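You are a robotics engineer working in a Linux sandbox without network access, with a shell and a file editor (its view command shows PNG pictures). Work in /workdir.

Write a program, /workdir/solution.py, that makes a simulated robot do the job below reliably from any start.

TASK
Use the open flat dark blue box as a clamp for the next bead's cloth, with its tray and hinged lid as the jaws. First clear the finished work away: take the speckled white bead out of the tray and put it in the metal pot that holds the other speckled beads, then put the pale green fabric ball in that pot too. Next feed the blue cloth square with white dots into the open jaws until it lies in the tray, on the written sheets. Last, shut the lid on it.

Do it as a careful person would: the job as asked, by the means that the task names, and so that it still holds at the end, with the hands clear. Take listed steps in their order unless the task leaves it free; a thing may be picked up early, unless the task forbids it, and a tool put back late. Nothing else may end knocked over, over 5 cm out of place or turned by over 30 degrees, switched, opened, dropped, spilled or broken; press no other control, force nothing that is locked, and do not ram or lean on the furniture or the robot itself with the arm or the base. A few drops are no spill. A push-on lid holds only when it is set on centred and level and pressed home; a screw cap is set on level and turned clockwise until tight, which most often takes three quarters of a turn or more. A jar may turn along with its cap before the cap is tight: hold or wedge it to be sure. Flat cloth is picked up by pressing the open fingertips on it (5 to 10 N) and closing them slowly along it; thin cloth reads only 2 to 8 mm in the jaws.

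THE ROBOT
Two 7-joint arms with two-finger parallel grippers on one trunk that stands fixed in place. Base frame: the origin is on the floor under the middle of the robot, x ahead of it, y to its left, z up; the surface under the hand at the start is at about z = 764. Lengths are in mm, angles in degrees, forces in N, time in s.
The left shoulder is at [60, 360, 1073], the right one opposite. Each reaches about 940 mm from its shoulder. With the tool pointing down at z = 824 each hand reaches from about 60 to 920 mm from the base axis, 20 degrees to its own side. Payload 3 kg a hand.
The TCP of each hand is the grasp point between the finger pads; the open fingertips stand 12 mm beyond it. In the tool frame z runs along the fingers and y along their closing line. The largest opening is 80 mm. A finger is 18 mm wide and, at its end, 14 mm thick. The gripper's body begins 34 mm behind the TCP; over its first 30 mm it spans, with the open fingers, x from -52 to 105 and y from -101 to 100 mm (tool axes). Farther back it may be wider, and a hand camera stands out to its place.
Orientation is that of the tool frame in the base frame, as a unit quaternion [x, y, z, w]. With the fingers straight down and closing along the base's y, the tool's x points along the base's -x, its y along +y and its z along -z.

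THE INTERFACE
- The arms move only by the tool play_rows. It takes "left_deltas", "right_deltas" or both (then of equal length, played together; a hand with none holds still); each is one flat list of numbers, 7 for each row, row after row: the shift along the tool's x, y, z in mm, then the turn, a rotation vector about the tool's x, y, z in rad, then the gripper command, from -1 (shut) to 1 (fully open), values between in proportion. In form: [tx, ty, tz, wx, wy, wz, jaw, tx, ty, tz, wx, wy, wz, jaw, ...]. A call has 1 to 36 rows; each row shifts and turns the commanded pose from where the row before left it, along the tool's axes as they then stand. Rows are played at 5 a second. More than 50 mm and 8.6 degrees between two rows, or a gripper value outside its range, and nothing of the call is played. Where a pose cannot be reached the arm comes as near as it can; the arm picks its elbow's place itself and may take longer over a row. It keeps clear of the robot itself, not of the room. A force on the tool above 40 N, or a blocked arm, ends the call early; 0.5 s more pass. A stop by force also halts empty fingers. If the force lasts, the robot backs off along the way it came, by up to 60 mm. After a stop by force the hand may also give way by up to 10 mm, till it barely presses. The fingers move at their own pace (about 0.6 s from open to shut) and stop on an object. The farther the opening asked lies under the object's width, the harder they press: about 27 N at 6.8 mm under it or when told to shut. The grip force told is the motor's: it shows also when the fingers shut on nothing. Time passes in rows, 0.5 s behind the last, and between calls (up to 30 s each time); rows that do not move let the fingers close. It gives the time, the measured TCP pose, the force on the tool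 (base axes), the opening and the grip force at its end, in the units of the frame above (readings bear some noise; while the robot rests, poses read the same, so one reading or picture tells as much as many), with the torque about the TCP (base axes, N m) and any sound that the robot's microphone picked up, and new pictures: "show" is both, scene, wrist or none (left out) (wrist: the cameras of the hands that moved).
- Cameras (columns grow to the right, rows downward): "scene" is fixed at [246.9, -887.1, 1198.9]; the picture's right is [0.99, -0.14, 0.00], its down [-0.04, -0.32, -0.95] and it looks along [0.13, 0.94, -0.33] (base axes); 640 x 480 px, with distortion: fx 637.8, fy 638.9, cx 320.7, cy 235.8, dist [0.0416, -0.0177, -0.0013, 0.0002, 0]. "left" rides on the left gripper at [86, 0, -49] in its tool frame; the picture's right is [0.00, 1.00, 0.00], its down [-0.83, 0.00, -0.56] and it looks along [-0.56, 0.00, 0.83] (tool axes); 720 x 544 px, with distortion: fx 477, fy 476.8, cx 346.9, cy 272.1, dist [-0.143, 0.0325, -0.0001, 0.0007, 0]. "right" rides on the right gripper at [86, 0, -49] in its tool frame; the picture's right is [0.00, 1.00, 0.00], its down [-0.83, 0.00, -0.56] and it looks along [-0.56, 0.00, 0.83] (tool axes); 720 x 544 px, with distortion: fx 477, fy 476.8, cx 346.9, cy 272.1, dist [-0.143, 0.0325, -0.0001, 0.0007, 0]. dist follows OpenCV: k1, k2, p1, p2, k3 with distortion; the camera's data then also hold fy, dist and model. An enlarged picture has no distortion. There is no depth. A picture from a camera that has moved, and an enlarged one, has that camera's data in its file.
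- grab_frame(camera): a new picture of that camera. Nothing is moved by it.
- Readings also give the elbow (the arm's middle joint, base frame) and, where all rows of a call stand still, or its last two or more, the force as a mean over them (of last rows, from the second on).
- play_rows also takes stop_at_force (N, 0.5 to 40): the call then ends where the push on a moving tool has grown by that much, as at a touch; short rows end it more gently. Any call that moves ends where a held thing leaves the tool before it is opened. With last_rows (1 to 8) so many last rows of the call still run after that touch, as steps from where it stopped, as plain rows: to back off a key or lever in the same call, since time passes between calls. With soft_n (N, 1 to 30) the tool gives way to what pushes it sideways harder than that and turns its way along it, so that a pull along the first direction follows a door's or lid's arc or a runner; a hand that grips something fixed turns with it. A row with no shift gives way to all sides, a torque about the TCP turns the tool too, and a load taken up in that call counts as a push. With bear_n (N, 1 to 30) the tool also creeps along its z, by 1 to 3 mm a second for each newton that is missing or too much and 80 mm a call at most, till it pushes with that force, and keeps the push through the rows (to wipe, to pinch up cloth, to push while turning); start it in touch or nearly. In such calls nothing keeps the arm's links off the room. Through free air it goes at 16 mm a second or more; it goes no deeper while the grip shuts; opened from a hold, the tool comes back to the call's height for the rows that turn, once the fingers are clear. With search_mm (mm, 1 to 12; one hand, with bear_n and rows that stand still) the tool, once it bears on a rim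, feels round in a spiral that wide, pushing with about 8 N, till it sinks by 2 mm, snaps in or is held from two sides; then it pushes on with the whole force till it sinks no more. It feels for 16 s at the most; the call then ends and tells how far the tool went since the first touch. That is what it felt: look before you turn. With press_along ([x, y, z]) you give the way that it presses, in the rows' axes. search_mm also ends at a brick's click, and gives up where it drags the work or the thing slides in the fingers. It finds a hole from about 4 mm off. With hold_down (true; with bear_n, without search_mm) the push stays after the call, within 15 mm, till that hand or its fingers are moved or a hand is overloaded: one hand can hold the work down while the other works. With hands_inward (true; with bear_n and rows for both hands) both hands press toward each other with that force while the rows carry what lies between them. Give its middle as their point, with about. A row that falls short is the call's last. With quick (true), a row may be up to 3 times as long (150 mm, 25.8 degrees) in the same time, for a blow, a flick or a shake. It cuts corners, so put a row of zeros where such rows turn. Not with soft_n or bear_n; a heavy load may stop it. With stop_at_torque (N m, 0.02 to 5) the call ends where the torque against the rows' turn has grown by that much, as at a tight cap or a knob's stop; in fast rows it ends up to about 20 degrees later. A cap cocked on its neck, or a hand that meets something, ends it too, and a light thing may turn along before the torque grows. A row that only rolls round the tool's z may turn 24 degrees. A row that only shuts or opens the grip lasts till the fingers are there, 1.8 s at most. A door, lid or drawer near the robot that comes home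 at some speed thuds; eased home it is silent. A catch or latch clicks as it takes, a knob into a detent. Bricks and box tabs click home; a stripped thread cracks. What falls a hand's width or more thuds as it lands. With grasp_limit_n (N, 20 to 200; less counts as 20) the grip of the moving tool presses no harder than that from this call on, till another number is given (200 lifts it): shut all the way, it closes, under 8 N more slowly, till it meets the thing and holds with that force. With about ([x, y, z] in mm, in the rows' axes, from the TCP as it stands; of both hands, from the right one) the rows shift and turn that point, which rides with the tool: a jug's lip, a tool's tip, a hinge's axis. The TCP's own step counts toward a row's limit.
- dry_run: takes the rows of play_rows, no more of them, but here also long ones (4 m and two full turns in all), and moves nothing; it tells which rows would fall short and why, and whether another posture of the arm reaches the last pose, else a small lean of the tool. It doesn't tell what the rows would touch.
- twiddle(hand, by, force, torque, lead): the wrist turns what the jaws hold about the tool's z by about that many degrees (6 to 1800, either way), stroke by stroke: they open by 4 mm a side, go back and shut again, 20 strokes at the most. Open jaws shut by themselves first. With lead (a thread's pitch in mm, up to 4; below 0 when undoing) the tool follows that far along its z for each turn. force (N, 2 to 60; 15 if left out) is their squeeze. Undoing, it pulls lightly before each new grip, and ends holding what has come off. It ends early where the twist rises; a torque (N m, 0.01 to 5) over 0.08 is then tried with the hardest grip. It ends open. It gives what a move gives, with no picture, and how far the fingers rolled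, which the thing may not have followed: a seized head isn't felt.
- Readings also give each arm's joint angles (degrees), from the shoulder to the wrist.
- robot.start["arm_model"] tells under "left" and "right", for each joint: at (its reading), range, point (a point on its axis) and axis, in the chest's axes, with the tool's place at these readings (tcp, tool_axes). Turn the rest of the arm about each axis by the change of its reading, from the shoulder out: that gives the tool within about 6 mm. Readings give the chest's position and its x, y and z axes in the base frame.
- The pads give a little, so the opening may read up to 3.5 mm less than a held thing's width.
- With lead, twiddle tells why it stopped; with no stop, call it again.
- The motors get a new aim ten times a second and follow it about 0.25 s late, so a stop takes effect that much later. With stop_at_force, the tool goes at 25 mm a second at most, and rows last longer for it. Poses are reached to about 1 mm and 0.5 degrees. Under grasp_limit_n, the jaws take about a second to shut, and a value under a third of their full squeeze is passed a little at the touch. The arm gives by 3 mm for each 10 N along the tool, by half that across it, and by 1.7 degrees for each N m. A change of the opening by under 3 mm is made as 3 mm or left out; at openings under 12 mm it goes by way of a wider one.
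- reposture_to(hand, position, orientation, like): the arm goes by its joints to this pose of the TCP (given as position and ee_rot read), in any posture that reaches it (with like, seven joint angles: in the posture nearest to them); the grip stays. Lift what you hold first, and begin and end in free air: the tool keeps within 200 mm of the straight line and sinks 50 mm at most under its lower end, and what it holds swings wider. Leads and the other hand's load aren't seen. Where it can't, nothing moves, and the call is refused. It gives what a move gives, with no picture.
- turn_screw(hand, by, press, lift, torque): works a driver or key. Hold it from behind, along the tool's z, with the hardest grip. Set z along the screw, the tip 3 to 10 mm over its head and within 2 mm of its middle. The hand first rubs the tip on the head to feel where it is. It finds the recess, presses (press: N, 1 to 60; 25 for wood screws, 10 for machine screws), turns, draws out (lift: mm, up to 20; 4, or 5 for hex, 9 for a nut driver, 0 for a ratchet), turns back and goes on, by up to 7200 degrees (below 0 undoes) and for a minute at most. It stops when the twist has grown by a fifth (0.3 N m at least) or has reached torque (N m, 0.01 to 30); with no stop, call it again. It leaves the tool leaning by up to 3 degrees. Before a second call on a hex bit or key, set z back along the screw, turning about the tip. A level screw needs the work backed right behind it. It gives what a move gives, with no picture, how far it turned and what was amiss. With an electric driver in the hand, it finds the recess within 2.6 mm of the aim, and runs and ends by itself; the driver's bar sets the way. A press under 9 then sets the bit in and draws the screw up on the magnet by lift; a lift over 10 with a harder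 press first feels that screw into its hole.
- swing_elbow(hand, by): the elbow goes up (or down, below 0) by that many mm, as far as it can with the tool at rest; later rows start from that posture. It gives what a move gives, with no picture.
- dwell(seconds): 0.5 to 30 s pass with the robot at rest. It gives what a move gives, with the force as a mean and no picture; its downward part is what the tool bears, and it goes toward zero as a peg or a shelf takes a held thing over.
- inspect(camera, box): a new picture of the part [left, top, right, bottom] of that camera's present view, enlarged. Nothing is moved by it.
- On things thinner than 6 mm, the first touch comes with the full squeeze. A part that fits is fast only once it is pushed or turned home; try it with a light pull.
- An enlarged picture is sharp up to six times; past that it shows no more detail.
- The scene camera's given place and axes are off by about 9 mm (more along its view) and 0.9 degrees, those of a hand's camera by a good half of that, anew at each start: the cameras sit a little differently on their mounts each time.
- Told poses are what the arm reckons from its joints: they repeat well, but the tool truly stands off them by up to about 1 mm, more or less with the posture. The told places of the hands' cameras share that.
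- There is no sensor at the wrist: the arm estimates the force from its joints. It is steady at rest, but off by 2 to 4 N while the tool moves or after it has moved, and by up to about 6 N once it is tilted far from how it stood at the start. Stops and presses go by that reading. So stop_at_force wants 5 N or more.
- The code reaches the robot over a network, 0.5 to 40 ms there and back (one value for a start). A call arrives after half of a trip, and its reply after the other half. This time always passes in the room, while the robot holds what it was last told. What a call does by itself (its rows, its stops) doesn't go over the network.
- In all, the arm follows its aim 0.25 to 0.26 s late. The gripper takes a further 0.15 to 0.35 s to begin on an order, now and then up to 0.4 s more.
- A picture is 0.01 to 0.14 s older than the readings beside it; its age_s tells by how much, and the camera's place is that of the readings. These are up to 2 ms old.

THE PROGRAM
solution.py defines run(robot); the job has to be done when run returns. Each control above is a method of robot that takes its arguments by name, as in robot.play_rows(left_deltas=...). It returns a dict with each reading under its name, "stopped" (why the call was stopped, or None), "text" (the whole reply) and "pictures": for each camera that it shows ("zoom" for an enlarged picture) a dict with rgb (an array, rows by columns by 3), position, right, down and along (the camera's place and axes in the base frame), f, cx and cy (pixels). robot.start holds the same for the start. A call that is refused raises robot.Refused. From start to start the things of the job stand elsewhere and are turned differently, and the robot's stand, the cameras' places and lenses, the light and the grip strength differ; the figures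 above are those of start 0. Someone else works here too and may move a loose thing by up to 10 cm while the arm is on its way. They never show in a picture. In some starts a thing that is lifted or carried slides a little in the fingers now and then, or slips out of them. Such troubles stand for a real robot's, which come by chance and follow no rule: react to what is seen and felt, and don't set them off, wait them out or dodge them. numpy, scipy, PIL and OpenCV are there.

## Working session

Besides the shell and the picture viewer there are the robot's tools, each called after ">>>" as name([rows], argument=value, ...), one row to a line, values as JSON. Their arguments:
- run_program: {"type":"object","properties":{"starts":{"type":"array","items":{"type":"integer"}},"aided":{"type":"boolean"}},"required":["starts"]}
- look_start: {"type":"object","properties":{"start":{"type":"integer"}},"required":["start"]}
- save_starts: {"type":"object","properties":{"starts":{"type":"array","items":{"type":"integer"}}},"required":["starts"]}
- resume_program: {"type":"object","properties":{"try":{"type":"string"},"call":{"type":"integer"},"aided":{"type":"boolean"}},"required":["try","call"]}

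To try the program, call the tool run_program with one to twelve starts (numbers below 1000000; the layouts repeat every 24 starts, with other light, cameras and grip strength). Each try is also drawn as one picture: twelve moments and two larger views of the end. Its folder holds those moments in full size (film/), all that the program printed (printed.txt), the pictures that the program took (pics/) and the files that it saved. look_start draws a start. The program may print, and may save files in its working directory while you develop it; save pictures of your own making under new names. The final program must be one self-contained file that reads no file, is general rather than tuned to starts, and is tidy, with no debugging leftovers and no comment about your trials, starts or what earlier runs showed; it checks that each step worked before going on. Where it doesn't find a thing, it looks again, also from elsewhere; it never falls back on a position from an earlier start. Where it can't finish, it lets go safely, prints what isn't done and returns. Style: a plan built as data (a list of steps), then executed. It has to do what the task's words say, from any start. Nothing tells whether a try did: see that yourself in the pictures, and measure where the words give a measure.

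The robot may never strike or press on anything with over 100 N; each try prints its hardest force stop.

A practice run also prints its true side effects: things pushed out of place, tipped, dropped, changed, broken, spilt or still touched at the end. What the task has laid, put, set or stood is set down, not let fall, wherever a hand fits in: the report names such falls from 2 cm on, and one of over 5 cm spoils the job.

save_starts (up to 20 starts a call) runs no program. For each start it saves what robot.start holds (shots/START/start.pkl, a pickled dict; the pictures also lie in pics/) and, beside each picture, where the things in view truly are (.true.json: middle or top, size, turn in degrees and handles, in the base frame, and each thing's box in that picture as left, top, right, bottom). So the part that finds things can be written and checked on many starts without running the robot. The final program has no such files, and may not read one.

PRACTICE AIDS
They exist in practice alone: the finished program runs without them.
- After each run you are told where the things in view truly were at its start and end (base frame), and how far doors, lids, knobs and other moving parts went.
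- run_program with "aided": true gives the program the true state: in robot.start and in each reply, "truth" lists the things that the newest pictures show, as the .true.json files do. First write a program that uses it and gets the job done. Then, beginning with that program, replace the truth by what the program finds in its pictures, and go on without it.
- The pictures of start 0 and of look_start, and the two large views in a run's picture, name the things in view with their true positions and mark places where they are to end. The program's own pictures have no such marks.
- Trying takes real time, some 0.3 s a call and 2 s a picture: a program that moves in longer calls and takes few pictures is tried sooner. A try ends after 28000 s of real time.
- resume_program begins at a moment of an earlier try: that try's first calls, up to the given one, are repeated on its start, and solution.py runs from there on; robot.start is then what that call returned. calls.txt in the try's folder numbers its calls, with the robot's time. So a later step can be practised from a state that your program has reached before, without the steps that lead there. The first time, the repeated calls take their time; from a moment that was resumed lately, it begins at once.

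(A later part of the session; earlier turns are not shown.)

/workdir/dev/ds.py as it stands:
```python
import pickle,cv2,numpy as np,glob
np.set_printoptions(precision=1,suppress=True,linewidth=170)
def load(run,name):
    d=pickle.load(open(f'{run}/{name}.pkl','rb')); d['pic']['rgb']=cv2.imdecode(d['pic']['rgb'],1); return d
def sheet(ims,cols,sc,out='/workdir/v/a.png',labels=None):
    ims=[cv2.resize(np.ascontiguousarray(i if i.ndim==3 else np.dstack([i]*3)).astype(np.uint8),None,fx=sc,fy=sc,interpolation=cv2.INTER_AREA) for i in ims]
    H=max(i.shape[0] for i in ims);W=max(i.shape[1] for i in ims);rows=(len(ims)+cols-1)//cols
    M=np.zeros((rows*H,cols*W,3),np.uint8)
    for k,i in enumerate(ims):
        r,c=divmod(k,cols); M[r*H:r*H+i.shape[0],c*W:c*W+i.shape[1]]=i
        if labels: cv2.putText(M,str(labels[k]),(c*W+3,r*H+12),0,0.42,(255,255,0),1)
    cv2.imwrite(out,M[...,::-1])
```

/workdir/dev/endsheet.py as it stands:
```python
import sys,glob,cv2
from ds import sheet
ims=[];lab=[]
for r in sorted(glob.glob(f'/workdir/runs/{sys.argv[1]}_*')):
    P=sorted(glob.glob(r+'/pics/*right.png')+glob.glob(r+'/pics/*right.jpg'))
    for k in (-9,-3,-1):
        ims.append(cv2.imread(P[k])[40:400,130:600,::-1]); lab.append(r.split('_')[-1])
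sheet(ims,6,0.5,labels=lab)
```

>>> run_program(starts=[18,19,20,21,22,23])

```text
start 18: the program ran to its end; ended at 139 s after 78 calls; force stops 0; side effects: none; picture: runs/034_start18/film.png
truly, at the start (base frame, mm): finished fabric bead middle [388.0, 91.0, 777.0], turned -91.0 degrees; pot of finished beads middle [392.0, -350.0, 790.0], turned -76.0 degrees; fabric ball middle [655.0, -20.0, 781.0], turned -90.0 degrees; patchwork square middle [370.0, 340.0, 760.0], its own corners [[311.0, 391.0, 760.0], [319.0, 281.0, 760.0], [429.0, 289.0, 760.0], [421.0, 399.0, 760.0]], 100% lying open; flat box for recipe sheets middle [410.0, 120.0, 766.0], turned -90.0 degrees; lid of the recipe box middle [502.0, 120.0, 837.0], turned to 110.0 degrees (shut 0.0, open 110.0); bail of the small aluminium pot middle [775.0, -206.0, 828.0], turned to -0.0 degrees (shut 0.0, open 165.0); sewing box lid middle [641.0, -331.0, 813.0], turned to -0.0 degrees (shut 0.0, open 93.0); top drawer of the notions chest middle [681.0, -510.0, 945.0], slid to 0.0 (shut 0.0, open 140.0); small aluminium pot middle [771.0, -155.0, 796.0], turned -85.0 degrees; thread cone middle [775.0, -157.0, 787.0], turned -135.0 degrees; fabric scrap middle [685.0, -131.0, 766.0], its own corners [[683.0, -127.0, 767.0], [681.0, -135.0, 766.0], [687.0, -136.0, 766.0], [689.0, -127.0, 766.0]], 100% lying open; sewing box middle [642.0, -331.0, 785.0], turned -91.0 degrees; fabric scrap middle [698.0, -136.0, 766.0], its own corners [[692.0, -131.0, 766.0], [699.0, -140.0, 766.0], [702.0, -141.0, 766.0], [700.0, -133.0, 766.0]], 100% lying open; fabric scrap middle [680.0, -126.0, 766.0], its own corners [[677.0, -121.0, 766.0], [675.0, -131.0, 766.0], [682.0, -134.0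, 766.0], [685.0, -120.0, 767.0]], 100% lying open; fabric scrap middle [699.0, -131.0, 766.0], its own corners [[694.0, -128.0, 766.0], [694.0, -135.0, 766.0], [704.0, -135.0, 766.0], [705.0, -127.0, 766.0]], 100% lying open
truly, at the end (base frame, mm): finished fabric bead middle [408.0, -338.0, 790.0], turned -112.0 degrees; pot of finished beads middle [392.0, -350.0, 790.0], turned -76.0 degrees; fabric ball middle [375.0, -356.0, 799.0], turned 175.0 degrees; flat box for recipe sheets middle [410.0, 120.0, 766.0], turned -90.0 degrees; lid of the recipe box middle [409.0, 120.0, 773.0], turned to -0.0 degrees (shut 0.0, open 110.0); frosted craft mat middle [685.0, 50.0, 765.0], turned -90.0 degrees; stray fabric scrap middle [634.0, -59.0, 766.0], its own corners [[628.0, -45.0, 766.0], [627.0, -67.0, 766.0], [639.0, -68.0, 766.0], [640.0, -57.0, 766.0]], 100% lying open; stray fabric scrap middle [710.0, 26.0, 766.0], its own corners [[699.0, 31.0, 766.0], [696.0, 25.0, 766.0], [728.0, 20.0, 766.0], [717.0, 29.0, 766.0]], 100% lying open; leather thimble middle [666.0, -75.0, 772.0], turned -82.0 degrees; long darning needle middle [762.0, 199.0, 817.0], turned 56.0 degrees; thread spool middle [757.0, 69.0, 791.0], turned 134.0 degrees; stray fabric scrap middle [733.0, -41.0, 766.0], its own corners [[727.0, -40.0, 766.0], [732.0, -46.0, 766.0], [739.0, -43.0, 767.0], [735.0, -33.0, 766.0]], 100% lying open; pincushion middle [775.0, 218.0, 788.0], turned -90.0 degrees; stray fabric scrap middle [748.0, -20.0, 766.0], its own corners [[739.0, -15.0, 766.0], [739.0, -15.0, 766.0], [756.0, -31.0, 766.0], [749.0, -12.0, 766.0]], 100% lying open; stray fabric scrap middle [740.0, -38.0, 766.0], its own corners [[735.0, -34.0, 766.0], [737.0, -44.0, 766.0],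 [745.0, -42.0, 766.0], [742.0, -32.0, 766.0]], 100% lying open; fabric scrap middle [712.0, -85.0, 766.0], its own corners [[712.0, -80.0, 766.0], [708.0, -86.0, 766.0], [713.0, -92.0, 766.0], [716.0, -80.0, 766.0]], 100% lying open
truly, parts that move: lid of the recipe box turns from 0 (shut) to 110 (open) degrees: 110 at the start, -0 to 110 on the way, -0 at the end; bail of the small aluminium pot turns from 0 (shut) to 165 (open) degrees: -0 at the start, -0 to -0 on the way, -0 at the end; sewing box lid turns from 0 (shut) to 93 (open) degrees: -0 at the start, -0 to -0 on the way, -0 at the end; top drawer of the notions chest slides from 0 (shut) to 140 (open) mm: 0 at the start, 0 to 0 on the way, 0 at the end; bail of the pot of finished beads turns from 0 (shut) to 165 (open) degrees: -0 at the start, -0 to -0 on the way, -0 at the end; second drawer of the notions chest slides from 0 (shut) to 140 (open) mm: 0 at the start, 0 to 0 on the way, 0 at the end; third drawer of the notions chest slides from 0 (shut) to 140 (open) mm: 0 at the start, 0 to 0 on the way, 0 at the end; craft scale tare button slides from 0 (shut) to 2 (open) mm: -0 at the start, -0 to -0 on the way, -0 at the end
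The job is done.

start 19: the program ran to its end; ended at 174 s after 103 calls; force stops 0; side effects: none; picture: runs/034_start19/film.png
truly, at the start (base frame, mm): finished fabric bead middle [388.0, 191.0, 777.0], turned -91.0 degrees; pot of finished beads middle [303.0, -257.0, 790.0], turned -79.0 degrees; fabric ball middle [655.0, 81.0, 781.0], turned -90.0 degrees; patchwork square middle [370.0, 440.0, 760.0], its own corners [[311.0, 491.0, 760.0], [319.0, 381.0, 760.0], [429.0, 389.0, 760.0], [421.0, 499.0, 760.0]], 100% lying open; flat box for recipe sheets middle [410.0, 220.0, 766.0], turned -90.0 degrees; lid of the recipe box middle [502.0, 220.0, 837.0], turned to 110.0 degrees (shut 0.0, open 110.0); stray fabric scrap middle [634.0, 41.0, 766.0], its own corners [[628.0, 55.0, 766.0], [627.0, 33.0, 766.0], [639.0, 32.0, 766.0], [640.0, 43.0, 766.0]], 100% lying open; leather thimble middle [666.0, 25.0, 772.0], turned -82.0 degrees; recipe sheet middle [410.0, 220.0, 764.0], its own corners [[351.0, 284.0, 764.0], [354.0, 154.0, 764.0], [469.0, 156.0, 764.0], [466.0, 286.0, 764.0]], 100% lying open; recipe sheet middle [410.0, 220.0, 764.0], its own corners [[354.0, 286.0, 764.0], [351.0, 156.0, 764.0], [466.0, 154.0, 764.0], [469.0, 284.0, 764.0]], 100% lying open; fabric scrap middle [680.0, -26.0, 766.0], its own corners [[677.0, -21.0, 766.0], [675.0, -31.0, 766.0], [682.0, -34.0, 766.0], [685.0, -20.0, 767.0]], 100% lying open; fabric scrap middle [685.0, -31.0, 766.0], its own corners [[683.0, -27.0, 767.0], [681.0, -35.0, 766.0], [687.0, -36.0, 766.0], [689.0, -27.0, 766.0]], 100% lying open; fabric scrap middle [688.0, -14.0, 766.0], its own corners [[685.0, -10.0, 766.0], [685.0, -19.0, 766.0], [690.0, -18.0, 766.0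], [692.0, -9.0, 766.0]], 100% lying open; fabric scrap middle [695.0, -24.0, 766.0], its own corners [[686.0, -19.0, 767.0], [684.0, -28.0, 766.0], [703.0, -29.0, 766.0], [709.0, -20.0, 766.0]], 100% lying open; fabric scrap middle [698.0, -8.0, 766.0], its own corners [[693.0, -7.0, 766.0], [693.0, -12.0, 766.0], [703.0, -12.0, 766.0], [702.0, -2.0, 766.0]], 100% lying open; fabric scrap middle [702.0, 13.0, 766.0], its own corners [[699.0, 20.0, 766.0], [698.0, 8.0, 766.0], [708.0, 10.0, 766.0], [708.0, 10.0, 766.0]], 100% lying open
truly, at the end (base frame, mm): finished fabric bead middle [285.0, -268.0, 789.0], turned -122.0 degrees; pot of finished beads middle [301.0, -258.0, 790.0], turned -78.0 degrees; fabric ball middle [315.0, -250.0, 801.0], turned -173.0 degrees; patchwork square middle [404.0, 225.0, 766.0], its own corners [[398.0, 249.0, 765.0], [358.0, 244.0, 765.0], [388.0, 197.0, 765.0], [462.0, 217.0, 772.0]], 40% lying open; flat box for recipe sheets middle [411.0, 221.0, 766.0], turned -90.0 degrees; lid of the recipe box middle [409.0, 221.0, 773.0], turned to -0.0 degrees (shut 0.0, open 110.0); recipe sheet middle [410.0, 221.0, 764.0], its own corners [[351.0, 284.0, 764.0], [355.0, 154.0, 764.0], [470.0, 157.0, 764.0], [466.0, 287.0, 764.0]], 100% lying open; recipe sheet middle [411.0, 221.0, 764.0], its own corners [[354.0, 286.0, 764.0], [353.0, 156.0, 764.0], [468.0, 155.0, 764.0], [469.0, 285.0, 764.0]], 100% lying open; frosted craft mat middle [685.0, 151.0, 765.0], turned -90.0 degrees; stray fabric scrap middle [634.0, 41.0, 766.0], its own corners [[628.0, 55.0, 766.0], [627.0, 33.0, 766.0], [639.0, 32.0, 766.0], [640.0, 43.0, 766.0]], 100% lying open; stray fabric scrap middle [710.0, 126.0, 766.0], its own corners [[699.0,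 131.0, 766.0], [696.0, 125.0, 766.0], [728.0, 120.0, 766.0], [717.0, 130.0, 766.0]], 100% lying open; glass-headed pin middle [752.0, 316.0, 808.0], turned 4.0 degrees; leather thimble middle [666.0, 25.0, 772.0], turned -82.0 degrees; long darning needle middle [762.0, 299.0, 817.0], turned 56.0 degrees; thread spool middle [757.0, 169.0, 791.0], turned 134.0 degrees; glass-headed pin middle [761.0, 333.0, 809.0], turned -47.0 degrees
truly, parts that move: lid of the recipe box turns from 0 (shut) to 110 (open) degrees: 110 at the start, -0 to 110 on the way, -0 at the end; bail of the pot of finished beads turns from 0 (shut) to 165 (open) degrees: -0 at the start, -0 to -0 on the way, -0 at the end; sewing box lid turns from 0 (shut) to 93 (open) degrees: -0 at the start, -0 to -0 on the way, -0 at the end; second drawer of the notions chest slides from 0 (shut) to 140 (open) mm: 0 at the start, 0 to 0 on the way, 0 at the end; third drawer of the notions chest slides from 0 (shut) to 140 (open) mm: 0 at the start, 0 to 0 on the way, 0 at the end; bail of the small aluminium pot turns from 0 (shut) to 165 (open) degrees: -0 at the start, -0 to -0 on the way, -0 at the end; top drawer of the notions chest slides from 0 (shut) to 140 (open) mm: 0 at the start, 0 to 0 on the way, 0 at the end; bottom drawer of the notions chest slides from 0 (shut) to 140 (open) mm: 0 at the start, 0 to 0 on the way, 0 at the end
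feed the dotted cloth into the tray: the cloth was not caught
The job is done.

start 20: the program ran to its end; ended at 139 s after 78 calls; force stops 0; side effects: none; picture: runs/034_start20/film.png
truly, at the start (base frame, mm): finished fabric bead middle [388.0, 91.0, 777.0], turned -91.0 degrees; pot of finished beads middle [327.0, -52.0, 790.0], turned -111.0 degrees; fabric ball middle [655.0, -19.0, 781.0], turned -90.0 degrees; patchwork square middle [370.0, 340.0, 760.0], its own corners [[311.0, 391.0, 760.0], [319.0, 281.0, 760.0], [429.0, 289.0, 760.0], [421.0, 399.0, 760.0]], 100% lying open; flat box for recipe sheets middle [410.0, 120.0, 766.0], turned -90.0 degrees; lid of the recipe box middle [502.0, 120.0, 837.0], turned to 110.0 degrees (shut 0.0, open 110.0); bail of the small aluminium pot middle [775.0, -206.0, 828.0], turned to -0.0 degrees (shut 0.0, open 165.0); leather thimble middle [666.0, -75.0, 772.0], turned -82.0 degrees; fabric scrap middle [680.0, -126.0, 766.0], its own corners [[677.0, -121.0, 766.0], [675.0, -131.0, 766.0], [682.0, -134.0, 766.0], [685.0, -120.0, 767.0]], 100% lying open; fabric scrap middle [681.0, -119.0, 766.0], its own corners [[677.0, -118.0, 766.0], [677.0, -122.0, 766.0], [686.0, -119.0, 766.0], [682.0, -115.0, 766.0]], 100% lying open; small aluminium pot middle [771.0, -155.0, 796.0], turned -85.0 degrees; stray fabric scrap middle [634.0, -59.0, 766.0], its own corners [[628.0, -45.0, 766.0], [627.0, -67.0, 766.0], [639.0, -68.0, 766.0], [640.0, -57.0, 766.0]], 100% lying open; fabric scrap middle [685.0, -131.0, 766.0], its own corners [[683.0, -127.0, 767.0], [681.0, -135.0, 766.0], [687.0, -136.0, 766.0], [689.0, -127.0, 766.0]], 100% lying open; fabric scrap middle [688.0,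 -114.0, 766.0], its own corners [[685.0, -110.0, 766.0], [685.0, -119.0, 766.0], [690.0, -118.0, 766.0], [692.0, -109.0, 766.0]], 100% lying open; fabric scrap middle [695.0, -124.0, 766.0], its own corners [[686.0, -119.0, 767.0], [684.0, -128.0, 766.0], [703.0, -129.0, 766.0], [709.0, -120.0, 766.0]], 100% lying open; fabric scrap middle [698.0, -136.0, 766.0], its own corners [[692.0, -131.0, 766.0], [699.0, -140.0, 766.0], [702.0, -141.0, 766.0], [700.0, -133.0, 766.0]], 100% lying open
truly, at the end (base frame, mm): finished fabric bead middle [316.0, -70.0, 788.0], turned -90.0 degrees; pot of finished beads middle [326.0, -54.0, 790.0], turned -111.0 degrees; fabric ball middle [345.0, -23.0, 798.0], turned 96.0 degrees; patchwork square middle [411.0, 120.0, 766.0], its own corners [[354.0, 170.0, 765.0], [370.0, 63.0, 765.0], [461.0, 82.0, 765.0], [464.0, 172.0, 765.0]], 92% lying open; flat box for recipe sheets middle [410.0, 120.0, 766.0], turned -90.0 degrees; lid of the recipe box middle [409.0, 120.0, 773.0], turned to -0.0 degrees (shut 0.0, open 110.0); recipe sheet middle [410.0, 120.0, 764.0], its own corners [[351.0, 184.0, 764.0], [354.0, 54.0, 764.0], [469.0, 56.0, 764.0], [466.0, 186.0, 764.0]], 100% lying open; recipe sheet middle [410.0, 120.0, 764.0], its own corners [[354.0, 186.0, 764.0], [351.0, 56.0, 764.0], [466.0, 54.0, 764.0], [469.0, 184.0, 764.0]], 100% lying open; threaded needle middle [344.0, -14.0, 803.0], turned -70.0 degrees; finished fabric bead middle [353.0, -42.0, 777.0], turned 150.0 degrees; finished fabric bead middle [326.0, -25.0, 777.0], turned 149.0 degrees; finished fabric bead middle [328.0, -51.0, 777.0], turned 150.0 degrees; finished fabric bead middle [350.0, -69.0, 777.0], turned 149.0 degrees; finished fabric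 bead middle [301.0, -39.0, 777.0], turned 149.0 degrees; bail of the pot of finished beads middle [308.0, -101.0, 822.0], turned to -0.0 degrees (shut 0.0, open 165.0); finished fabric bead middle [327.0, -89.0, 777.0], turned 163.0 degrees
truly, parts that move: lid of the recipe box turns from 0 (shut) to 110 (open) degrees: 110 at the start, -0 to 110 on the way, -0 at the end; bail of the small aluminium pot turns from 0 (shut) to 165 (open) degrees: -0 at the start, -0 to -0 on the way, -0 at the end; bail of the pot of finished beads turns from 0 (shut) to 165 (open) degrees: -0 at the start, -0 to -0 on the way, -0 at the end; sewing box lid turns from 0 (shut) to 93 (open) degrees: -0 at the start, -0 to -0 on the way, -0 at the end; top drawer of the notions chest slides from 0 (shut) to 140 (open) mm: 0 at the start, 0 to 0 on the way, 0 at the end
The job is done.

start 21: the program ran to its end; ended at 133 s after 78 calls; force stops 0; side effects: none; picture: runs/034_start21/film.png
truly, at the start (base frame, mm): finished fabric bead middle [388.0, 91.0, 777.0], turned -91.0 degrees; pot of finished beads middle [350.0, -204.0, 790.0], turned -178.0 degrees; fabric ball middle [655.0, -19.0, 781.0], turned -90.0 degrees; patchwork square middle [370.0, 340.0, 760.0], its own corners [[311.0, 391.0, 760.0], [319.0, 281.0, 760.0], [429.0, 289.0, 760.0], [421.0, 399.0, 760.0]], 100% lying open; flat box for recipe sheets middle [410.0, 120.0, 766.0], turned -90.0 degrees; lid of the recipe box middle [502.0, 120.0, 837.0], turned to 110.0 degrees (shut 0.0, open 110.0); bail of the pot of finished beads middle [299.0, -206.0, 822.0], turned to -0.0 degrees (shut 0.0, open 165.0); finished fabric bead middle [377.0, -193.0, 777.0], turned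 82.0 degrees; finished fabric bead middle [354.0, -176.0, 777.0], turned 82.0 degrees; stray fabric scrap middle [634.0, -59.0, 766.0], its own corners [[628.0, -45.0, 766.0], [627.0, -67.0, 766.0], [639.0, -68.0, 766.0], [640.0, -57.0, 766.0]], 100% lying open; finished fabric bead middle [350.0, -204.0, 777.0], turned 82.0 degrees; leather thimble middle [666.0, -75.0, 772.0], turned -82.0 degrees; finished fabric bead middle [328.0, -186.0, 777.0], turned 82.0 degrees; sewing box lid middle [642.0, -331.0, 813.0], turned to -0.0 degrees (shut 0.0, open 93.0); fabric scrap middle [680.0, -126.0, 766.0], its own corners [[677.0, -121.0, 766.0], [675.0, -131.0, 766.0], [682.0, -134.0, 766.0], [685.0, -120.0, 767.0]], 100% lying open; fabric scrap middle [681.0, -119.0, 766.0], its own corners [[677.0, -118.0, 766.0], [677.0, -122.0, 766.0], [686.0, -119.0, 766.0], [682.0, -115.0, 766.0]], 100% lying open
truly, at the end (base frame, mm): finished fabric bead middle [358.0, -222.0, 791.0], turned -94.0 degrees; pot of finished beads middle [350.0, -204.0, 790.0], turned -178.0 degrees; fabric ball middle [344.0, -190.0, 801.0], turned -154.0 degrees; patchwork square middle [412.0, 120.0, 766.0], its own corners [[356.0, 172.0, 765.0], [369.0, 64.0, 765.0], [462.0, 74.0, 765.0], [466.0, 172.0, 765.0]], 95% lying open; flat box for recipe sheets middle [411.0, 120.0, 766.0], turned -90.0 degrees; lid of the recipe box middle [410.0, 120.0, 773.0], turned to -0.0 degrees (shut 0.0, open 110.0); recipe sheet middle [411.0, 117.0, 764.0], its own corners [[351.0, 180.0, 764.0], [357.0, 50.0, 764.0], [472.0, 55.0, 764.0], [466.0, 185.0, 764.0]], 100% lying open; recipe sheet middle [411.0, 118.0, 764.0], its own corners [[353.0, 183.0, 764.0], [355.0, 53.0, 764.0], [470.0,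 54.0, 764.0], [468.0, 184.0, 764.0]], 100% lying open; frosted craft mat middle [685.0, 51.0, 765.0], turned -90.0 degrees; stray fabric scrap middle [634.0, -59.0, 766.0], its own corners [[628.0, -45.0, 766.0], [627.0, -67.0, 766.0], [639.0, -68.0, 766.0], [640.0, -57.0, 766.0]], 100% lying open; stray fabric scrap middle [710.0, 26.0, 766.0], its own corners [[699.0, 31.0, 766.0], [696.0, 25.0, 766.0], [728.0, 20.0, 766.0], [717.0, 30.0, 766.0]], 100% lying open; leather thimble middle [666.0, -75.0, 772.0], turned -82.0 degrees; thread spool middle [757.0, 69.0, 791.0], turned 134.0 degrees; finished fabric bead middle [354.0, -176.0, 777.0], turned 82.0 degrees; finished fabric bead middle [377.0, -193.0, 777.0], turned 82.0 degrees; finished fabric bead middle [327.0, -186.0, 777.0], turned 82.0 degrees
truly, parts that move: lid of the recipe box turns from 0 (shut) to 110 (open) degrees: 110 at the start, -0 to 110 on the way, -0 at the end; bail of the pot of finished beads turns from 0 (shut) to 165 (open) degrees: -0 at the start, -0 to -0 on the way, -0 at the end; sewing box lid turns from 0 (shut) to 93 (open) degrees: -0 at the start, -0 to -0 on the way, -0 at the end; bail of the small aluminium pot turns from 0 (shut) to 165 (open) degrees: -0 at the start, -0 to -0 on the way, -0 at the end; craft scale tare button slides from 0 (shut) to 2 (open) mm: -0 at the start, -0 to -0 on the way, -0 at the end
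The job is done.

start 22: the program ran to its end; ended at 138 s after 78 calls; force stops 0; side effects: none; picture: runs/034_start22/film.png
truly, at the start (base frame, mm): finished fabric bead middle [388.0, 141.0, 777.0], turned -91.0 degrees; pot of finished beads middle [431.0, -74.0, 790.0], turned -69.0 degrees; fabric ball middle [655.0, 31.0, 781.0], turned -90.0 degrees; patchwork square middle [370.0, 390.0, 760.0], its own corners [[311.0, 441.0, 760.0], [319.0, 331.0, 760.0], [429.0, 339.0, 760.0], [421.0, 449.0, 760.0]], 100% lying open; flat box for recipe sheets middle [410.0, 170.0, 766.0], turned -90.0 degrees; lid of the recipe box middle [502.0, 170.0, 837.0], turned to 110.0 degrees (shut 0.0, open 110.0); recipe sheet middle [410.0, 170.0, 764.0], its own corners [[351.0, 234.0, 764.0], [354.0, 104.0, 764.0], [469.0, 106.0, 764.0], [466.0, 236.0, 764.0]], 100% lying open; recipe sheet middle [410.0, 170.0, 764.0], its own corners [[354.0, 236.0, 764.0], [351.0, 106.0, 764.0], [466.0, 104.0, 764.0], [469.0, 234.0, 764.0]], 100% lying open; bail of the pot of finished beads middle [449.0, -121.0, 822.0], turned to -0.0 degrees (shut 0.0, open 165.0); stray fabric scrap middle [634.0, -9.0, 766.0], its own corners [[628.0, 5.0, 766.0], [627.0, -17.0, 766.0], [639.0, -18.0, 766.0], [640.0, -7.0, 766.0]], 100% lying open; leather thimble middle [666.0, -25.0, 772.0], turned -82.0 degrees; fabric scrap middle [681.0, -69.0, 766.0], its own corners [[677.0, -68.0, 766.0], [677.0, -72.0, 766.0], [686.0, -69.0, 766.0], [682.0, -65.0, 766.0]], 100% lying open; fabric scrap middle [680.0, -76.0, 766.0], its own corners [[677.0, -71.0, 766.0], [675.0, -81.0, 766.0], [682.0, -84.0, 766.0], [685.0, -70.0, 767.0]], 100% lying open; fabric scrap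 middle [688.0, -64.0, 766.0], its own corners [[685.0, -60.0, 766.0], [685.0, -69.0, 766.0], [690.0, -68.0, 766.0], [692.0, -59.0, 766.0]], 100% lying open; fabric scrap middle [685.0, -81.0, 766.0], its own corners [[683.0, -77.0, 767.0], [681.0, -85.0, 766.0], [687.0, -86.0, 766.0], [689.0, -77.0, 766.0]], 100% lying open; bail of the small aluminium pot middle [775.0, -156.0, 828.0], turned to -0.0 degrees (shut 0.0, open 165.0)
truly, at the end (base frame, mm): finished fabric bead middle [413.0, -66.0, 791.0], turned -156.0 degrees; pot of finished beads middle [431.0, -74.0, 790.0], turned -69.0 degrees; fabric ball middle [445.0, -78.0, 801.0], turned -143.0 degrees; patchwork square middle [409.0, 171.0, 766.0], its own corners [[348.0, 215.0, 765.0], [376.0, 112.0, 765.0], [463.0, 135.0, 765.0], [454.0, 230.0, 765.0]], 89% lying open; flat box for recipe sheets middle [410.0, 170.0, 766.0], turned -90.0 degrees; lid of the recipe box middle [409.0, 170.0, 773.0], turned to -0.0 degrees (shut 0.0, open 110.0); recipe sheet middle [411.0, 171.0, 764.0], its own corners [[352.0, 234.0, 764.0], [355.0, 104.0, 764.0], [470.0, 107.0, 764.0], [467.0, 237.0, 764.0]], 100% lying open; recipe sheet middle [411.0, 171.0, 764.0], its own corners [[354.0, 236.0, 764.0], [353.0, 106.0, 764.0], [467.0, 105.0, 764.0], [469.0, 235.0, 764.0]], 100% lying open; finished fabric bead middle [440.0, -47.0, 777.0], turned -169.0 degrees; finished fabric bead middle [412.0, -45.0, 777.0], turned -177.0 degrees; finished fabric bead middle [459.0, -68.0, 777.0], turned -169.0 degrees; finished fabric bead middle [431.0, -74.0, 777.0], turned -170.0 degrees; frosted craft mat middle [684.0, 101.0, 765.0], turned -90.0 degrees; finished fabric bead middle [399.0, -81.0, 777.0], turned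 -165.0 degrees; stray fabric scrap middle [634.0, -9.0, 766.0], its own corners [[628.0, 5.0, 766.0], [627.0, -17.0, 766.0], [639.0, -18.0, 766.0], [640.0, -7.0, 766.0]], 100% lying open; bail of the pot of finished beads middle [449.0, -121.0, 822.0], turned to -0.0 degrees (shut 0.0, open 165.0)
truly, parts that move: lid of the recipe box turns from 0 (shut) to 110 (open) degrees: 110 at the start, -0 to 110 on the way, -0 at the end; bail of the pot of finished beads turns from 0 (shut) to 165 (open) degrees: -0 at the start, -0 to -0 on the way, -0 at the end; bail of the small aluminium pot turns from 0 (shut) to 165 (open) degrees: -0 at the start, -0 to -0 on the way, -0 at the end; sewing box lid turns from 0 (shut) to 93 (open) degrees: -0 at the start, -0 to -0 on the way, -0 at the end; second drawer of the notions chest slides from 0 (shut) to 140 (open) mm: 0 at the start, 0 to 0 on the way, 0 at the end; top drawer of the notions chest slides from 0 (shut) to 140 (open) mm: 0 at the start, 0 to 0 on the way, 0 at the end
The job is done.

start 23: the program ran to its end; ended at 137 s after 78 calls; force stops 0; side effects: none; picture: runs/034_start23/film.png
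truly, at the start (base frame, mm): finished fabric bead middle [388.0, 141.0, 777.0], turned -91.0 degrees; pot of finished beads middle [274.0, -216.0, 790.0], turned -21.0 degrees; fabric ball middle [655.0, 31.0, 781.0], turned -90.0 degrees; patchwork square middle [370.0, 390.0, 760.0], its own corners [[311.0, 441.0, 760.0], [319.0, 331.0, 760.0], [429.0, 339.0, 760.0], [421.0, 449.0, 760.0]], 100% lying open; flat box for recipe sheets middle [410.0, 170.0, 766.0], turned -90.0 degrees; lid of the recipe box middle [502.0, 170.0, 837.0], turned to 110.0 degrees (shut 0.0, open 110.0); bail of the small aluminium pot middle [775.0, -156.0, 828.0], turned to -0.0 degrees (shut 0.0, open 165.0); scrap bowl middle [740.0, 455.0, 782.0], turned -90.0 degrees; sewing box lid middle [642.0, -281.0, 813.0], turned to -0.0 degrees (shut 0.0, open 93.0); finished fabric bead middle [705.0, 577.0, 773.0], turned -90.0 degrees; glass-headed pin middle [761.0, 283.0, 809.0], turned -47.0 degrees; fabric scrap middle [680.0, -76.0, 766.0], its own corners [[677.0, -71.0, 766.0], [675.0, -81.0, 766.0], [682.0, -84.0, 766.0], [685.0, -70.0, 767.0]], 100% lying open; fabric scrap middle [685.0, -81.0, 766.0], its own corners [[683.0, -77.0, 767.0], [681.0, -85.0, 766.0], [687.0, -86.0, 766.0], [689.0, -77.0, 766.0]], 100% lying open; small aluminium pot middle [771.0, -105.0, 796.0], turned -85.0 degrees; fabric scrap middle [681.0, -69.0, 766.0], its own corners [[677.0, -68.0, 766.0], [677.0, -72.0, 766.0], [686.0, -69.0, 766.0], [682.0, -65.0, 766.0]], 100% lying open; fabric scrap middle [698.0, -86.0, 766.0], its own corners [[692.0, -81.0, 766.0], [699.0, -90.0, 766.0], [702.0, -91.0, 766.0], [700.0, -83.0, 766.0]], 100% lying open
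truly, at the end (base frame, mm): pot of finished beads middle [274.0, -216.0, 790.0], turned -21.0 degrees; fabric ball middle [287.0, -224.0, 801.0], turned -123.0 degrees; flat box for recipe sheets middle [411.0, 171.0, 766.0], turned -90.0 degrees; lid of the recipe box middle [410.0, 171.0, 773.0], turned to -0.0 degrees (shut 0.0, open 110.0); recipe sheet middle [411.0, 170.0, 764.0], its own corners [[353.0, 234.0, 764.0], [355.0, 104.0, 764.0], [470.0, 106.0, 764.0], [468.0, 236.0, 764.0]], 100% lying open; recipe sheet middle [411.0, 171.0, 764.0], its own corners [[355.0, 237.0, 764.0], [353.0, 107.0, 764.0], [468.0, 105.0, 764.0], [470.0, 235.0, 764.0]], 100% lying open; frosted craft mat middle [684.0, 101.0, 765.0], turned -90.0 degrees; stray fabric scrap middle [634.0, -9.0, 766.0], its own corners [[628.0, 5.0, 766.0], [627.0, -17.0, 766.0], [639.0, -18.0, 766.0], [640.0, -7.0, 766.0]], 100% lying open; stray fabric scrap middle [710.0, 76.0, 766.0], its own corners [[699.0, 81.0, 766.0], [696.0, 75.0, 766.0], [728.0, 70.0, 766.0], [717.0, 80.0, 766.0]], 100% lying open; glass-headed pin middle [752.0, 266.0, 808.0], turned 4.0 degrees; leather thimble middle [666.0, -25.0, 772.0], turned -82.0 degrees; long darning needle middle [762.0, 249.0, 817.0], turned 56.0 degrees; thread spool middle [757.0, 119.0, 791.0], turned 134.0 degrees; glass-headed pin middle [761.0, 283.0, 809.0], turned -47.0 degrees; fabric scrap middle [702.0, -37.0, 766.0], its own corners [[699.0, -30.0, 766.0], [698.0, -42.0, 766.0], [708.0, -40.0, 766.0], [708.0, -40.0, 766.0]], 100% lying open; glass-headed pin middle [779.0, 291.0, 808.0], turned -99.0 degrees
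truly, parts that move: lid of the recipe box turns from 0 (shut) to 110 (open) degrees: 110 at the start, -0 to 110 on the way, -0 at the end; bail of the small aluminium pot turns from 0 (shut) to 165 (open) degrees: -0 at the start, -0 to -0 on the way, -0 at the end; sewing box lid turns from 0 (shut) to 93 (open) degrees: -0 at the start, -0 to -0 on the way, -0 at the end; bail of the pot of finished beads turns from 0 (shut) to 165 (open) degrees: -0 at the start, -0 to -0 on the way, -0 at the end; top drawer of the notions chest slides from 0 (shut) to 140 (open) mm: 0 at the start, 0 to 0 on the way, 0 at the end; second drawer of the notions chest slides from 0 (shut) to 140 (open) mm: 0 at the start, 0 to 0 on the way, 0 at the end; third drawer of the notions chest slides from 0 (shut) to 140 (open) mm: 0 at the start, 0 to 0 on the way, 0 at the end
The job is done.
```

```bash
cd /workdir/dev && python endsheet.py 034; cat ../runs/034_start19/printed.txt; cat ../runs/034_start19/calls.txt | cut -c1-220 | sed -n 35,104p; ls ../runs/034_start19/pics ../runs/034_start19/film
```

```text
feed the dotted cloth into the tray: the cloth was not caught
The job is done.
35 71.2 s grab_frame
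36 73.3 s play_rows
37 77.1 s play_rows
38 78.6 s play_rows
39 79.8 s play_rows
40 81.5 s play_rows
41 81.5 s grab_frame
42 84.8 s play_rows
43 84.9 s grab_frame
44 87.7 s play_rows
45 87.7 s grab_frame
46 89.2 s play_rows
47 89.2 s grab_frame
48 90.3 s play_rows
49 92.5 s play_rows
50 93.7 s play_rows
51 95.6 s play_rows
52 96.7 s play_rows
53 98.4 s play_rows
54 98.5 s grab_frame
55 99.5 s play_rows
56 99.5 s grab_frame
57 101.2 s play_rows
58 101.2 s grab_frame
59 102.2 s play_rows
60 104.5 s play_rows
61 106.1 s play_rows
62 111.8 s play_rows
63 112.7 s play_rows
64 113.9 s play_rows
65 114.8 s play_rows
66 116.5 s play_rows
67 119.7 s play_rows
68 119.7 s grab_frame
69 120.9 s play_rows
70 120.9 s grab_frame
71 123.6 s play_rows
72 123.7 s grab_frame
73 125.5 s play_rows
74 125.5 s grab_frame
75 126.7 s play_rows
76 129.2 s play_rows
77 130.7 s play_rows
78 133.1 s play_rows
79 134.0 s play_rows
80 135.2 s play_rows
81 137.3 s play_rows
82 139.8 s play_rows
83 141.2 s play_rows
84 142.5 s play_rows
85 143.8 s play_rows
86 145.2 s play_rows
87 147.1 s play_rows
88 147.2 s grab_frame
89 148.3 s play_rows
90 148.4 s grab_frame
91 151.7 s play_rows
92 151.7 s grab_frame
93 155.0 s play_rows
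94 157.8 s play_rows
95 159.3 s play_rows
96 161.7 s play_rows
97 163.6 s play_rows
98 164.5 s play_rows
99 166.3 s play_rows
100 169.1 s play_rows
101 170.1 s play_rows
102 173.8 s play_rows
103 173.8 s grab_frame
../runs/034_start19/film:
00_0s.png
01_14s.png
02_34s.png
03_47s.png
04_63s.png
05_77s.png
06_96s.png
07_112s.png
08_127s.png
09_141s.png
10_162s.png
11_174s.png

../runs/034_start19/pics:
000_left.json
000_left.png
000_right.json
000_right.png
000_scene.json
000_scene.png
003_right.json
003_right.png
006_right.json
006_right.png
008_right.json
008_right.png
010_right.json
010_right.png
013_right.json
013_right.png
016_right.json
016_right.png
018_right.json
018_right.png
025_right.json
025_right.png
032_right.json
032_right.png
035_right.json
035_right.png
037_right.json
037_right.png
044_right.json
044_right.png
051_right.json
051_right.png
054_right.json
054_right.png
056_right.json
056_right.png
058_right.json
058_right.png
067_right.json
067_right.png
069_right.json
069_right.png
072_right.json
072_right.png
084_right.json
084_right.png
086_right.json
086_right.png
088_right.json
088_right.png
090_right.json
090_right.png
107_right.json
107_right.png
109_right.json
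109_right.png
112_right.json
112_right.png
125_right.json
125_right.png
```

View /workdir/v/a.png

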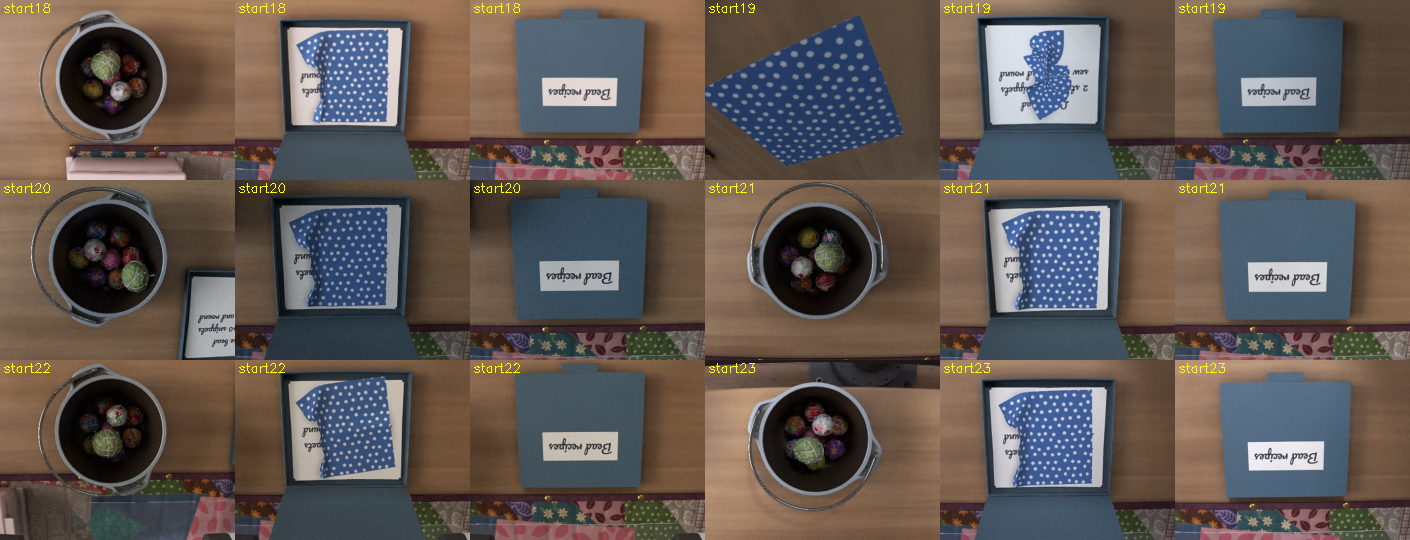

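```bash
cd /workdir && python - <<'E'
from PIL import Image, ImageDraw
import json
d='runs/034_start19/pics/'
names=['037','044','051','054','056','058','067','069','072','084','086','088','090','107','109','112']
W,H=480,363
im=Image.new('RGB',(W*4,H*4))
for i,n in enumerate(names):
    a=Image.open(d+n+'_right.png').convert('RGB').resize((W,H))
    j=json.load(open(d+n+'_right.json'))
    ImageDraw.Draw(a).text((4,4),n+' '+str([round(x) for x in j.get('position',[0,0,0])]),fill='yellow')
    im.paste(a,((i%4)*W,(i//4)*H))
im.save('v/a.png')
E
sed -n 1,330p dev/m4_job.py
```

```text
@dataclass(frozen=True)
class Thing:
    """A thing of the job: glimpse seeks it in a view from afar, find makes sure of it from near by."""
    name: str
    level: float                # the level of what is seen of it
    finder: Callable

    def glimpse(self, view):
        return self.finder(view)

    def find(self, view, expected):
        return self.finder(view)


@dataclass(frozen=True)
class RoundThing:
    """A thing that is picked up as a ball."""
    name: str
    level: float                # the level of its middle
    radius: float
    score: Callable
    least: float                # the score from which it counts as seen
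    yaw: float                  # the hand's turn for the grasp where nothing is in the way
    carry: float                # the TCP's level at which it, and what hangs from it, clears the pot

    def glimpse(self, view):
        return find_round(view, self, self.level, strict=0.6)

    def find(self, view, expected):
        return find_round(view, self, self.level, expected.centre, 20, 0.8) or find_round(view, self, self.level)


BOX = Thing("open box", SHEETS, find_box)
POT = Thing("pot of beads", HEAP, find_pot)
CLOTH = Thing("dotted cloth", TABLE, find_cloth)
BEAD = RoundThing("white bead", 777, 13.2, bead_score, least=0.47, yaw=30, carry=865)
BALL = RoundThing("green ball", 781, 18, ball_score, least=0.38, yaw=90, carry=CRUISE)
THINGS = (BOX, POT, CLOTH, BEAD, BALL)

# Poses from which the hand's camera sees the whole desk: (TCP, yaw, tilt).
SURVEY = (((345, -280, 1080), 0, 22), ((540, -220, 1080), 45, 10), ((540, 20, 1080), 0, 5),
          ((470, 200, 1080), 90, 5), ((370, 90, 1070), 0, 22))
PARKED = np.array([350.0, 600, 1100])   # where the left hand waits


def ranked(places):
    return sorted(filter(None, places), key=lambda place: -place.score)


def likeliest(places):
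    return next(iter(ranked(places)), None)


def lid_edge(angle):
    """The middle of the lid's tab at that opening, in the box's frame."""
    return np.array([HALF_BOX[0], 0, WALL_TOP]) + turn([0, 1, 0], angle).apply([-LID, 0, 0])


def clearance(obstacles, point, rotation, opening):
    """The least distance between the points and the hand."""
    local = rotation.inv().apply(obstacles - point)
    fingers = ((-9, -opening / 2 - 14, -34), (9, opening / 2 + 14, TIP))
    return min(np.linalg.norm(np.maximum(low - local, local - high).clip(0), axis=1).min()
               for low, high in (*HAND, fingers))


class Job:
    def __init__(self, robot):
        self.robot, self.arm = robot, Arm(robot, "right")
        self.mount = np.zeros(7)                # the correction of the right camera's mount
        self.gains = np.ones(3)                 # and of its colours
        self.places = dict.fromkeys(THINGS)     # where each thing was last seen
        self.view = None                        # the newest view
        self.held = None                        # what the right hand holds
        self.misses = []                        # (thing, yaw) of the grasps that failed

    # Looking.

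    def snap(self):
        self.view = View(self.robot.grab_frame(camera="right")["pictures"]["right"], self.mount, self.gains)
        return self.view

    def look_from(self, point, yaw, tilt):
        self.arm.travel(*self.arm.leaned(point, tool(yaw, tilt)))
        return self.snap()

    def look_at(self, point):
        self.arm.travel(*self.arm.aimed(point), jaw=None if self.held else 80)
        return self.snap()

    def survey(self):
        Arm(self.robot, "left").move((PARKED, tool()))
        pictures = [self.look_from(*pose).picture for pose in SURVEY]
        self.mount, self.gains = calibrate(pictures), white_balance(pictures)
        views = [View(picture, self.mount, self.gains) for picture in pictures]
        self.places = {thing: likeliest(map(thing.glimpse, views)) for thing in THINGS}
        if self.places[BOX]:
            tray = self.places[BOX].centre, HALF_BOX[1]
            self.places[BEAD] = likeliest(find_round(view, BEAD, BEAD.level, *tray, 0.6) for view in views)

    def knows_the_desk(self):
        return all(self.places[thing] or self.find(thing) for thing in THINGS)

    def leads(self, thing):
        """Where the thing may be: where it was last seen, then where a look over the desk shows it."""
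        yield from ranked([self.places[thing]])
        yield from ranked([thing.glimpse(self.look_from(*pose)) for pose in SURVEY])

    def find(self, thing):
        """Finds the thing afresh from straight above."""
        for place in self.leads(thing):
            for _ in range(3):
                if not (place and self.arm.aimed(at(place.centre, thing.level))):
                    break
                aim, place = place, thing.find(self.look_at(at(place.centre, thing.level)), place)
                if place and apart(place.centre, aim.centre) < 25:
                    self.places[thing] = place
                    return place
        raise Trouble(f"the {thing.name} is nowhere to be seen")

    def obstacles(self):
        """Points on the box's walls, on its open lid, and on the pot's rim and bail."""
        steps = np.linspace(-1, 1, 25)
        walls = [at(np.multiply(HALF_BOX, spot), WALL_TOP) for s in steps for spot in ((-1, s), (s, -1), (s, 1))]
        hinge = np.array([HALF_BOX[0], 0, WALL_TOP])
        lid = [hinge + share * (lid_edge(LID_OPEN) - hinge) + [0, s * HALF_BOX[1], 0]
               for s, share in product(steps, np.linspace(0, 1, 20))]
        pot = [at(self.places[POT].centre + radius * heading(angle), RIM_TOP + 5)
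               for radius, angle in product((RIM, BAIL), range(0, 360, 5))]
        return np.vstack([self.places[BOX].world(walls + lid), pot])

    def missed(self, thing, yaw=None):
        """How many grasps of the thing have failed (with the hand turned about so)."""
        return sum(tried is thing and (yaw is None or abs(wrapped(yaw - turned, 180)) < 25)
                   for tried, turned in self.misses)

    # The bead and the ball.

    def put_in_pot(self, thing):
        if self.held is None:
            self.pick(thing)
        else:
            self.find(POT)
        self.set_in_pot(thing)

    def grasp_yaw(self, thing, point, opening):
        """The hand's turn at the point that keeps it best clear of the box and the pot."""
        obstacles, outward = self.obstacles(), self.arm.outward(point)

        def merit(yaw):
            room = clearance(obstacles, *self.arm.leaned(point, tool(yaw)), opening)
            return min(room, 8) - 3 * self.missed(thing, yaw) - abs(yaw - thing.yaw) / 100

        return max((yaw for yaw in range(-90, 151, 15) if abs(yaw - outward) < 100), key=merit)

    def pick(self, thing):
        arm = self.arm
        point = at(self.find(thing).centre, thing.level + 3.5)
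        self.places[BOX] = find_box(self.view) or self.places[BOX]
        opening = 2 * thing.radius + 29
        yaw = self.grasp_yaw(thing, point, opening)
        _, rotation = arm.leaned(point, tool(yaw))
        above = point - 70 * rotation.apply(UP)
        arm.travel(above, rotation, jaw=opening)
        if not find_round(self.snap(), thing, thing.level, point, 8, 0.5):
            raise Trouble(f"the {thing.name} is no longer under the hand")
        if arm.feel(point, point[2] + 7):
            arm.grip(0, grasp_limit_n=20)
            if 0.8 * thing.radius < arm.gap < 2.2 * thing.radius:
                self.held = thing
                return arm.move((above, None), step=20)
        self.misses.append((thing, yaw))
        arm.grip(opening)
        raise Trouble(f"the {thing.name} was not caught")

    def set_in_pot(self, thing):
        arm, level = self.arm, thing.carry
        for _ in range(3):
            pot = self.places[POT].centre
            above, rotation = arm.leaned(at(pot, RIM_TOP + 46), tool(arm.outward(pot)))
            way = np.linspace(at(arm.position, level), at(pot, level), 20)
            free = all(clearance(self.obstacles(), point, turned, 30) > 10
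                       for point, turned in product(way, (arm.rotation, rotation)))
            arm.travel(above, rotation, level if free else CRUISE)
            seen = find_pot(self.snap())
            if seen and apart(seen.centre, pot) < 8:
                break
            self.places[POT] = seen or self.find(POT)
        else:
            raise Trouble("the pot does not stay under the hand")
        arm.move((at(pot, RIM_TOP + 20), None), step=4, stop_at_force=8)
        if not arm.feel(at(pot, HEAP - 19), RIM_TOP + thing.radius - 16, step=2):
            raise Trouble(f"the {thing.name} does not go down into the pot")
        arm.grip(2 * thing.radius + 8)
        self.held = None
        arm.move((above, None), step=20)

    def is_in_pot(self, thing):
        pot = self.find(POT)
        return bool(find_round(self.view, thing, HEAP, pot.centre, RIM - 8, 0.75))

    # The cloth.

    def feed_cloth(self):
        box, cloth = self.find(BOX), self.find(CLOTH)
        beside = cloth.spread_out and abs(box.local(cloth.outline)[:, 1]).min() > HALF_BOX[1]
        if beside and self.edge_pinch(box, cloth) is None:
            self.slide(box, cloth)
            cloth = self.find(CLOTH)
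        edge = beside and self.missed(CLOTH) < 2 and self.edge_pinch(box, cloth)
        if edge:
            self.pinch(cloth, *edge)
            self.draw_in(box)
        else:
            self.pinch(cloth, *self.fold_pinch(box, cloth))
            self.lower_in(box, cloth)

    def spots(self, cloth):
        """Places for the TCP with the fingertips on the cloth, within reach, from its middle outward."""
        points = [at(cloth.centre + [x, y, 0], TABLE + TIP) for x, y in product(range(-64, 65, 8), repeat=2)]
        points = [point for point in points if cloth.inside(point) > 5 and apart(point, self.arm.shoulder) < FAR]
        if not points:
            raise Trouble("the cloth is out of reach")
        return sorted(points, key=lambda point: apart(point, cloth.centre))

    def slide(self, box, cloth):
        """Slides the cloth under the fingertips to where its edge is handy for the box."""
        arm, point = self.arm, self.spots(cloth)[0]
        goal = box.world([-20, 185 * np.sign(box.local(cloth.centre)[1]), 0])
        self.touch(cloth, point, arm.outward(point), 10)
        arm.grip(10, 3, **arm.pressing(6))
        arm.play(arm.rows([(arm.position + goal - cloth.centre, None)], 6), **arm.pressing(6))
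        arm.rise(TABLE + 60, step=15)

    def edge_pinch(self, box, cloth):
        """(point, yaw, opening) that take a cloth beside the box by the middle of its near edge, or None."""
        way = box.yaw - 90 * np.sign(box.local(cloth.centre)[1])
        edge = Place(*cloth.centre[:2], way + wrapped(cloth.yaw - way, 90))
        outline = edge.local(cloth.outline)
        reach = outline[abs(outline[:, 1]) < 9, 0].max() + 0.5
        opening, yaw = HEM + 10, wrapped(edge.yaw + 90, 180)
        point = edge.world([reach - HEM + opening / 2, 0, TABLE + TIP])
        along, across, _ = abs(box.local(point))
        fit = (along < 70 and across > 120 and self.arm.at_ease(point, tool(yaw))
               and clearance(self.obstacles(), point, tool(yaw), opening) > 4)
        return (point, yaw, opening) if fit else None

    def fold_pinch(self, box, cloth):
        """(point, yaw, opening) that gather a fold wherever the cloth lies, if possible outside the tray."""
        arm, obstacles, opening, choices = self.arm, self.obstacles(), 56, []
        outward = arm.outward(cloth.centre)
        for point, off in product(self.spots(cloth), range(-90, 31, 30)):
            yaw = outward + off
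            if off and not arm.at_ease(point, tool(yaw)):
                continue
            if clearance(obstacles, *arm.leaned(point, tool(yaw)), opening) < 3:
                continue
            covered = sum(min(cloth.inside(point + side * opening / 2 * heading(yaw + 90)), 6) for side in (-1, 1))
            in_tray = np.all(abs(box.local(point)[:2]) < HALF_BOX)
            merit = covered - 25 * in_tray - 6 * self.missed(CLOTH, yaw) - apart(point, cloth.centre) / 10
            choices.append((merit, point, yaw, opening))
        if not choices:
            raise Trouble("the fingers find no room on the cloth")
        return max(choices, key=lambda choice: choice[0])[1:]

    def touch(self, cloth, point, yaw, opening):
        """Brings the fingertips down on the cloth."""
        arm = self.arm
        _, rotation = arm.leaned(point, tool(yaw))
        arm.travel(point - 70 * rotation.apply(UP), rotation, jaw=opening)
        if not cloth_is_there(self.snap(), cloth):
            raise Trouble("the cloth is no longer under the hand")
        arm.move((point + 16 * UP, None))
        if not arm.feel(point - 6 * UP, MAT + TIP + 6, step=2):
            raise Trouble("the fingers do not come down on the cloth")

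    def pinch(self, cloth, point, yaw, opening):
        """Presses the open fingertips down at the point and shuts them along the desk."""
        arm = self.arm
        self.touch(cloth, point, yaw, opening)
        arm.grip(opening, 5, **arm.pressing(2 * FINGER_PRESS))
        arm.grip(0, grasp_limit_n=200, **arm.pressing(2 * FINGER_PRESS))
        arm.grip(0)
        arm.play(arm.rows([(arm.position + 12 * UP, None)], 6))     # takes the push off
        if arm.gap < CLOTH_GAP:
            self.misses.append((CLOTH, yaw))
            raise Trouble("the cloth was not caught")
        self.held = CLOTH

    def carry(self, point, rotation=None, step=12):
        """Takes the cloth to the pose; where it seems to leave the fingers, their gap tells whether it has."""
        arm = self.arm
        for _ in range(4):
            stopped = arm.play(arm.rows([(point, rotation)], step))
            if stopped:
                arm.grip(0)
            if arm.gap < CLOTH_GAP:
                raise Trouble("the cloth has slipped out")
            if stopped and "left the tool" not in stopped:
                raise Trouble(stopped)
            if not stopped and np.linalg.norm(arm.position - point) < 10:
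                return
        raise Trouble(f"{np.round(point)} was not reached")

    def draw_in(self, box):
        """Leads the cloth by its edge over the side wall and across the tray, its far edge trailing."""
        _, across, floor = box.local(self.arm.position)
        side, level, yaw = np.sign(across), floor + 58, wrapped(box.yaw, 180)
        way, entry = box.yaw - 90 * side, min(abs(across) - 15, 145)
        self.carry(at(self.arm.position + 12 * heading(way), level), step=8)
        self.carry(box.world([3, entry * side, level]), tool(yaw))
        self.carry(box.world([1, (entry - 35) * side, level]))
        hanging = find_cloth(self.snap())
        tail = hanging and straight_edge(hanging, way + 180)
        yaw -= 0 if tail is None else 0.85 * wrapped(tail - way - 180)
        self.carry(box.world([1, 15 * side, level]), tool(yaw))
        self.lay_down(box.world([1, -27 * side, floor + 9]))

    def lower_in(self, box, cloth):
        """Lifts the cloth clear and lets it down into the tray, its long end first."""
        arm, rotation = self.arm, tool(wrapped(box.yaw, 180))
        bulk = (rotation * arm.rotation.inv()).apply(at(cloth.centre - arm.position, 0))
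        shift = np.clip(0.6 * turn(UP, -box.yaw).apply(at(bulk, 0)), -22, 22)
        length = max(apart(corner, arm.position) for corner in cloth.outline)
        level = SHEETS + TIP + length + 20
        self.carry(*arm.leaned(at(arm.position, level), arm.rotation))
        self.carry(box.world(at(shift, level)), rotation, step=20)
        self.carry(box.world(at(shift, SHEETS + TIP + 0.7 * length)))
```

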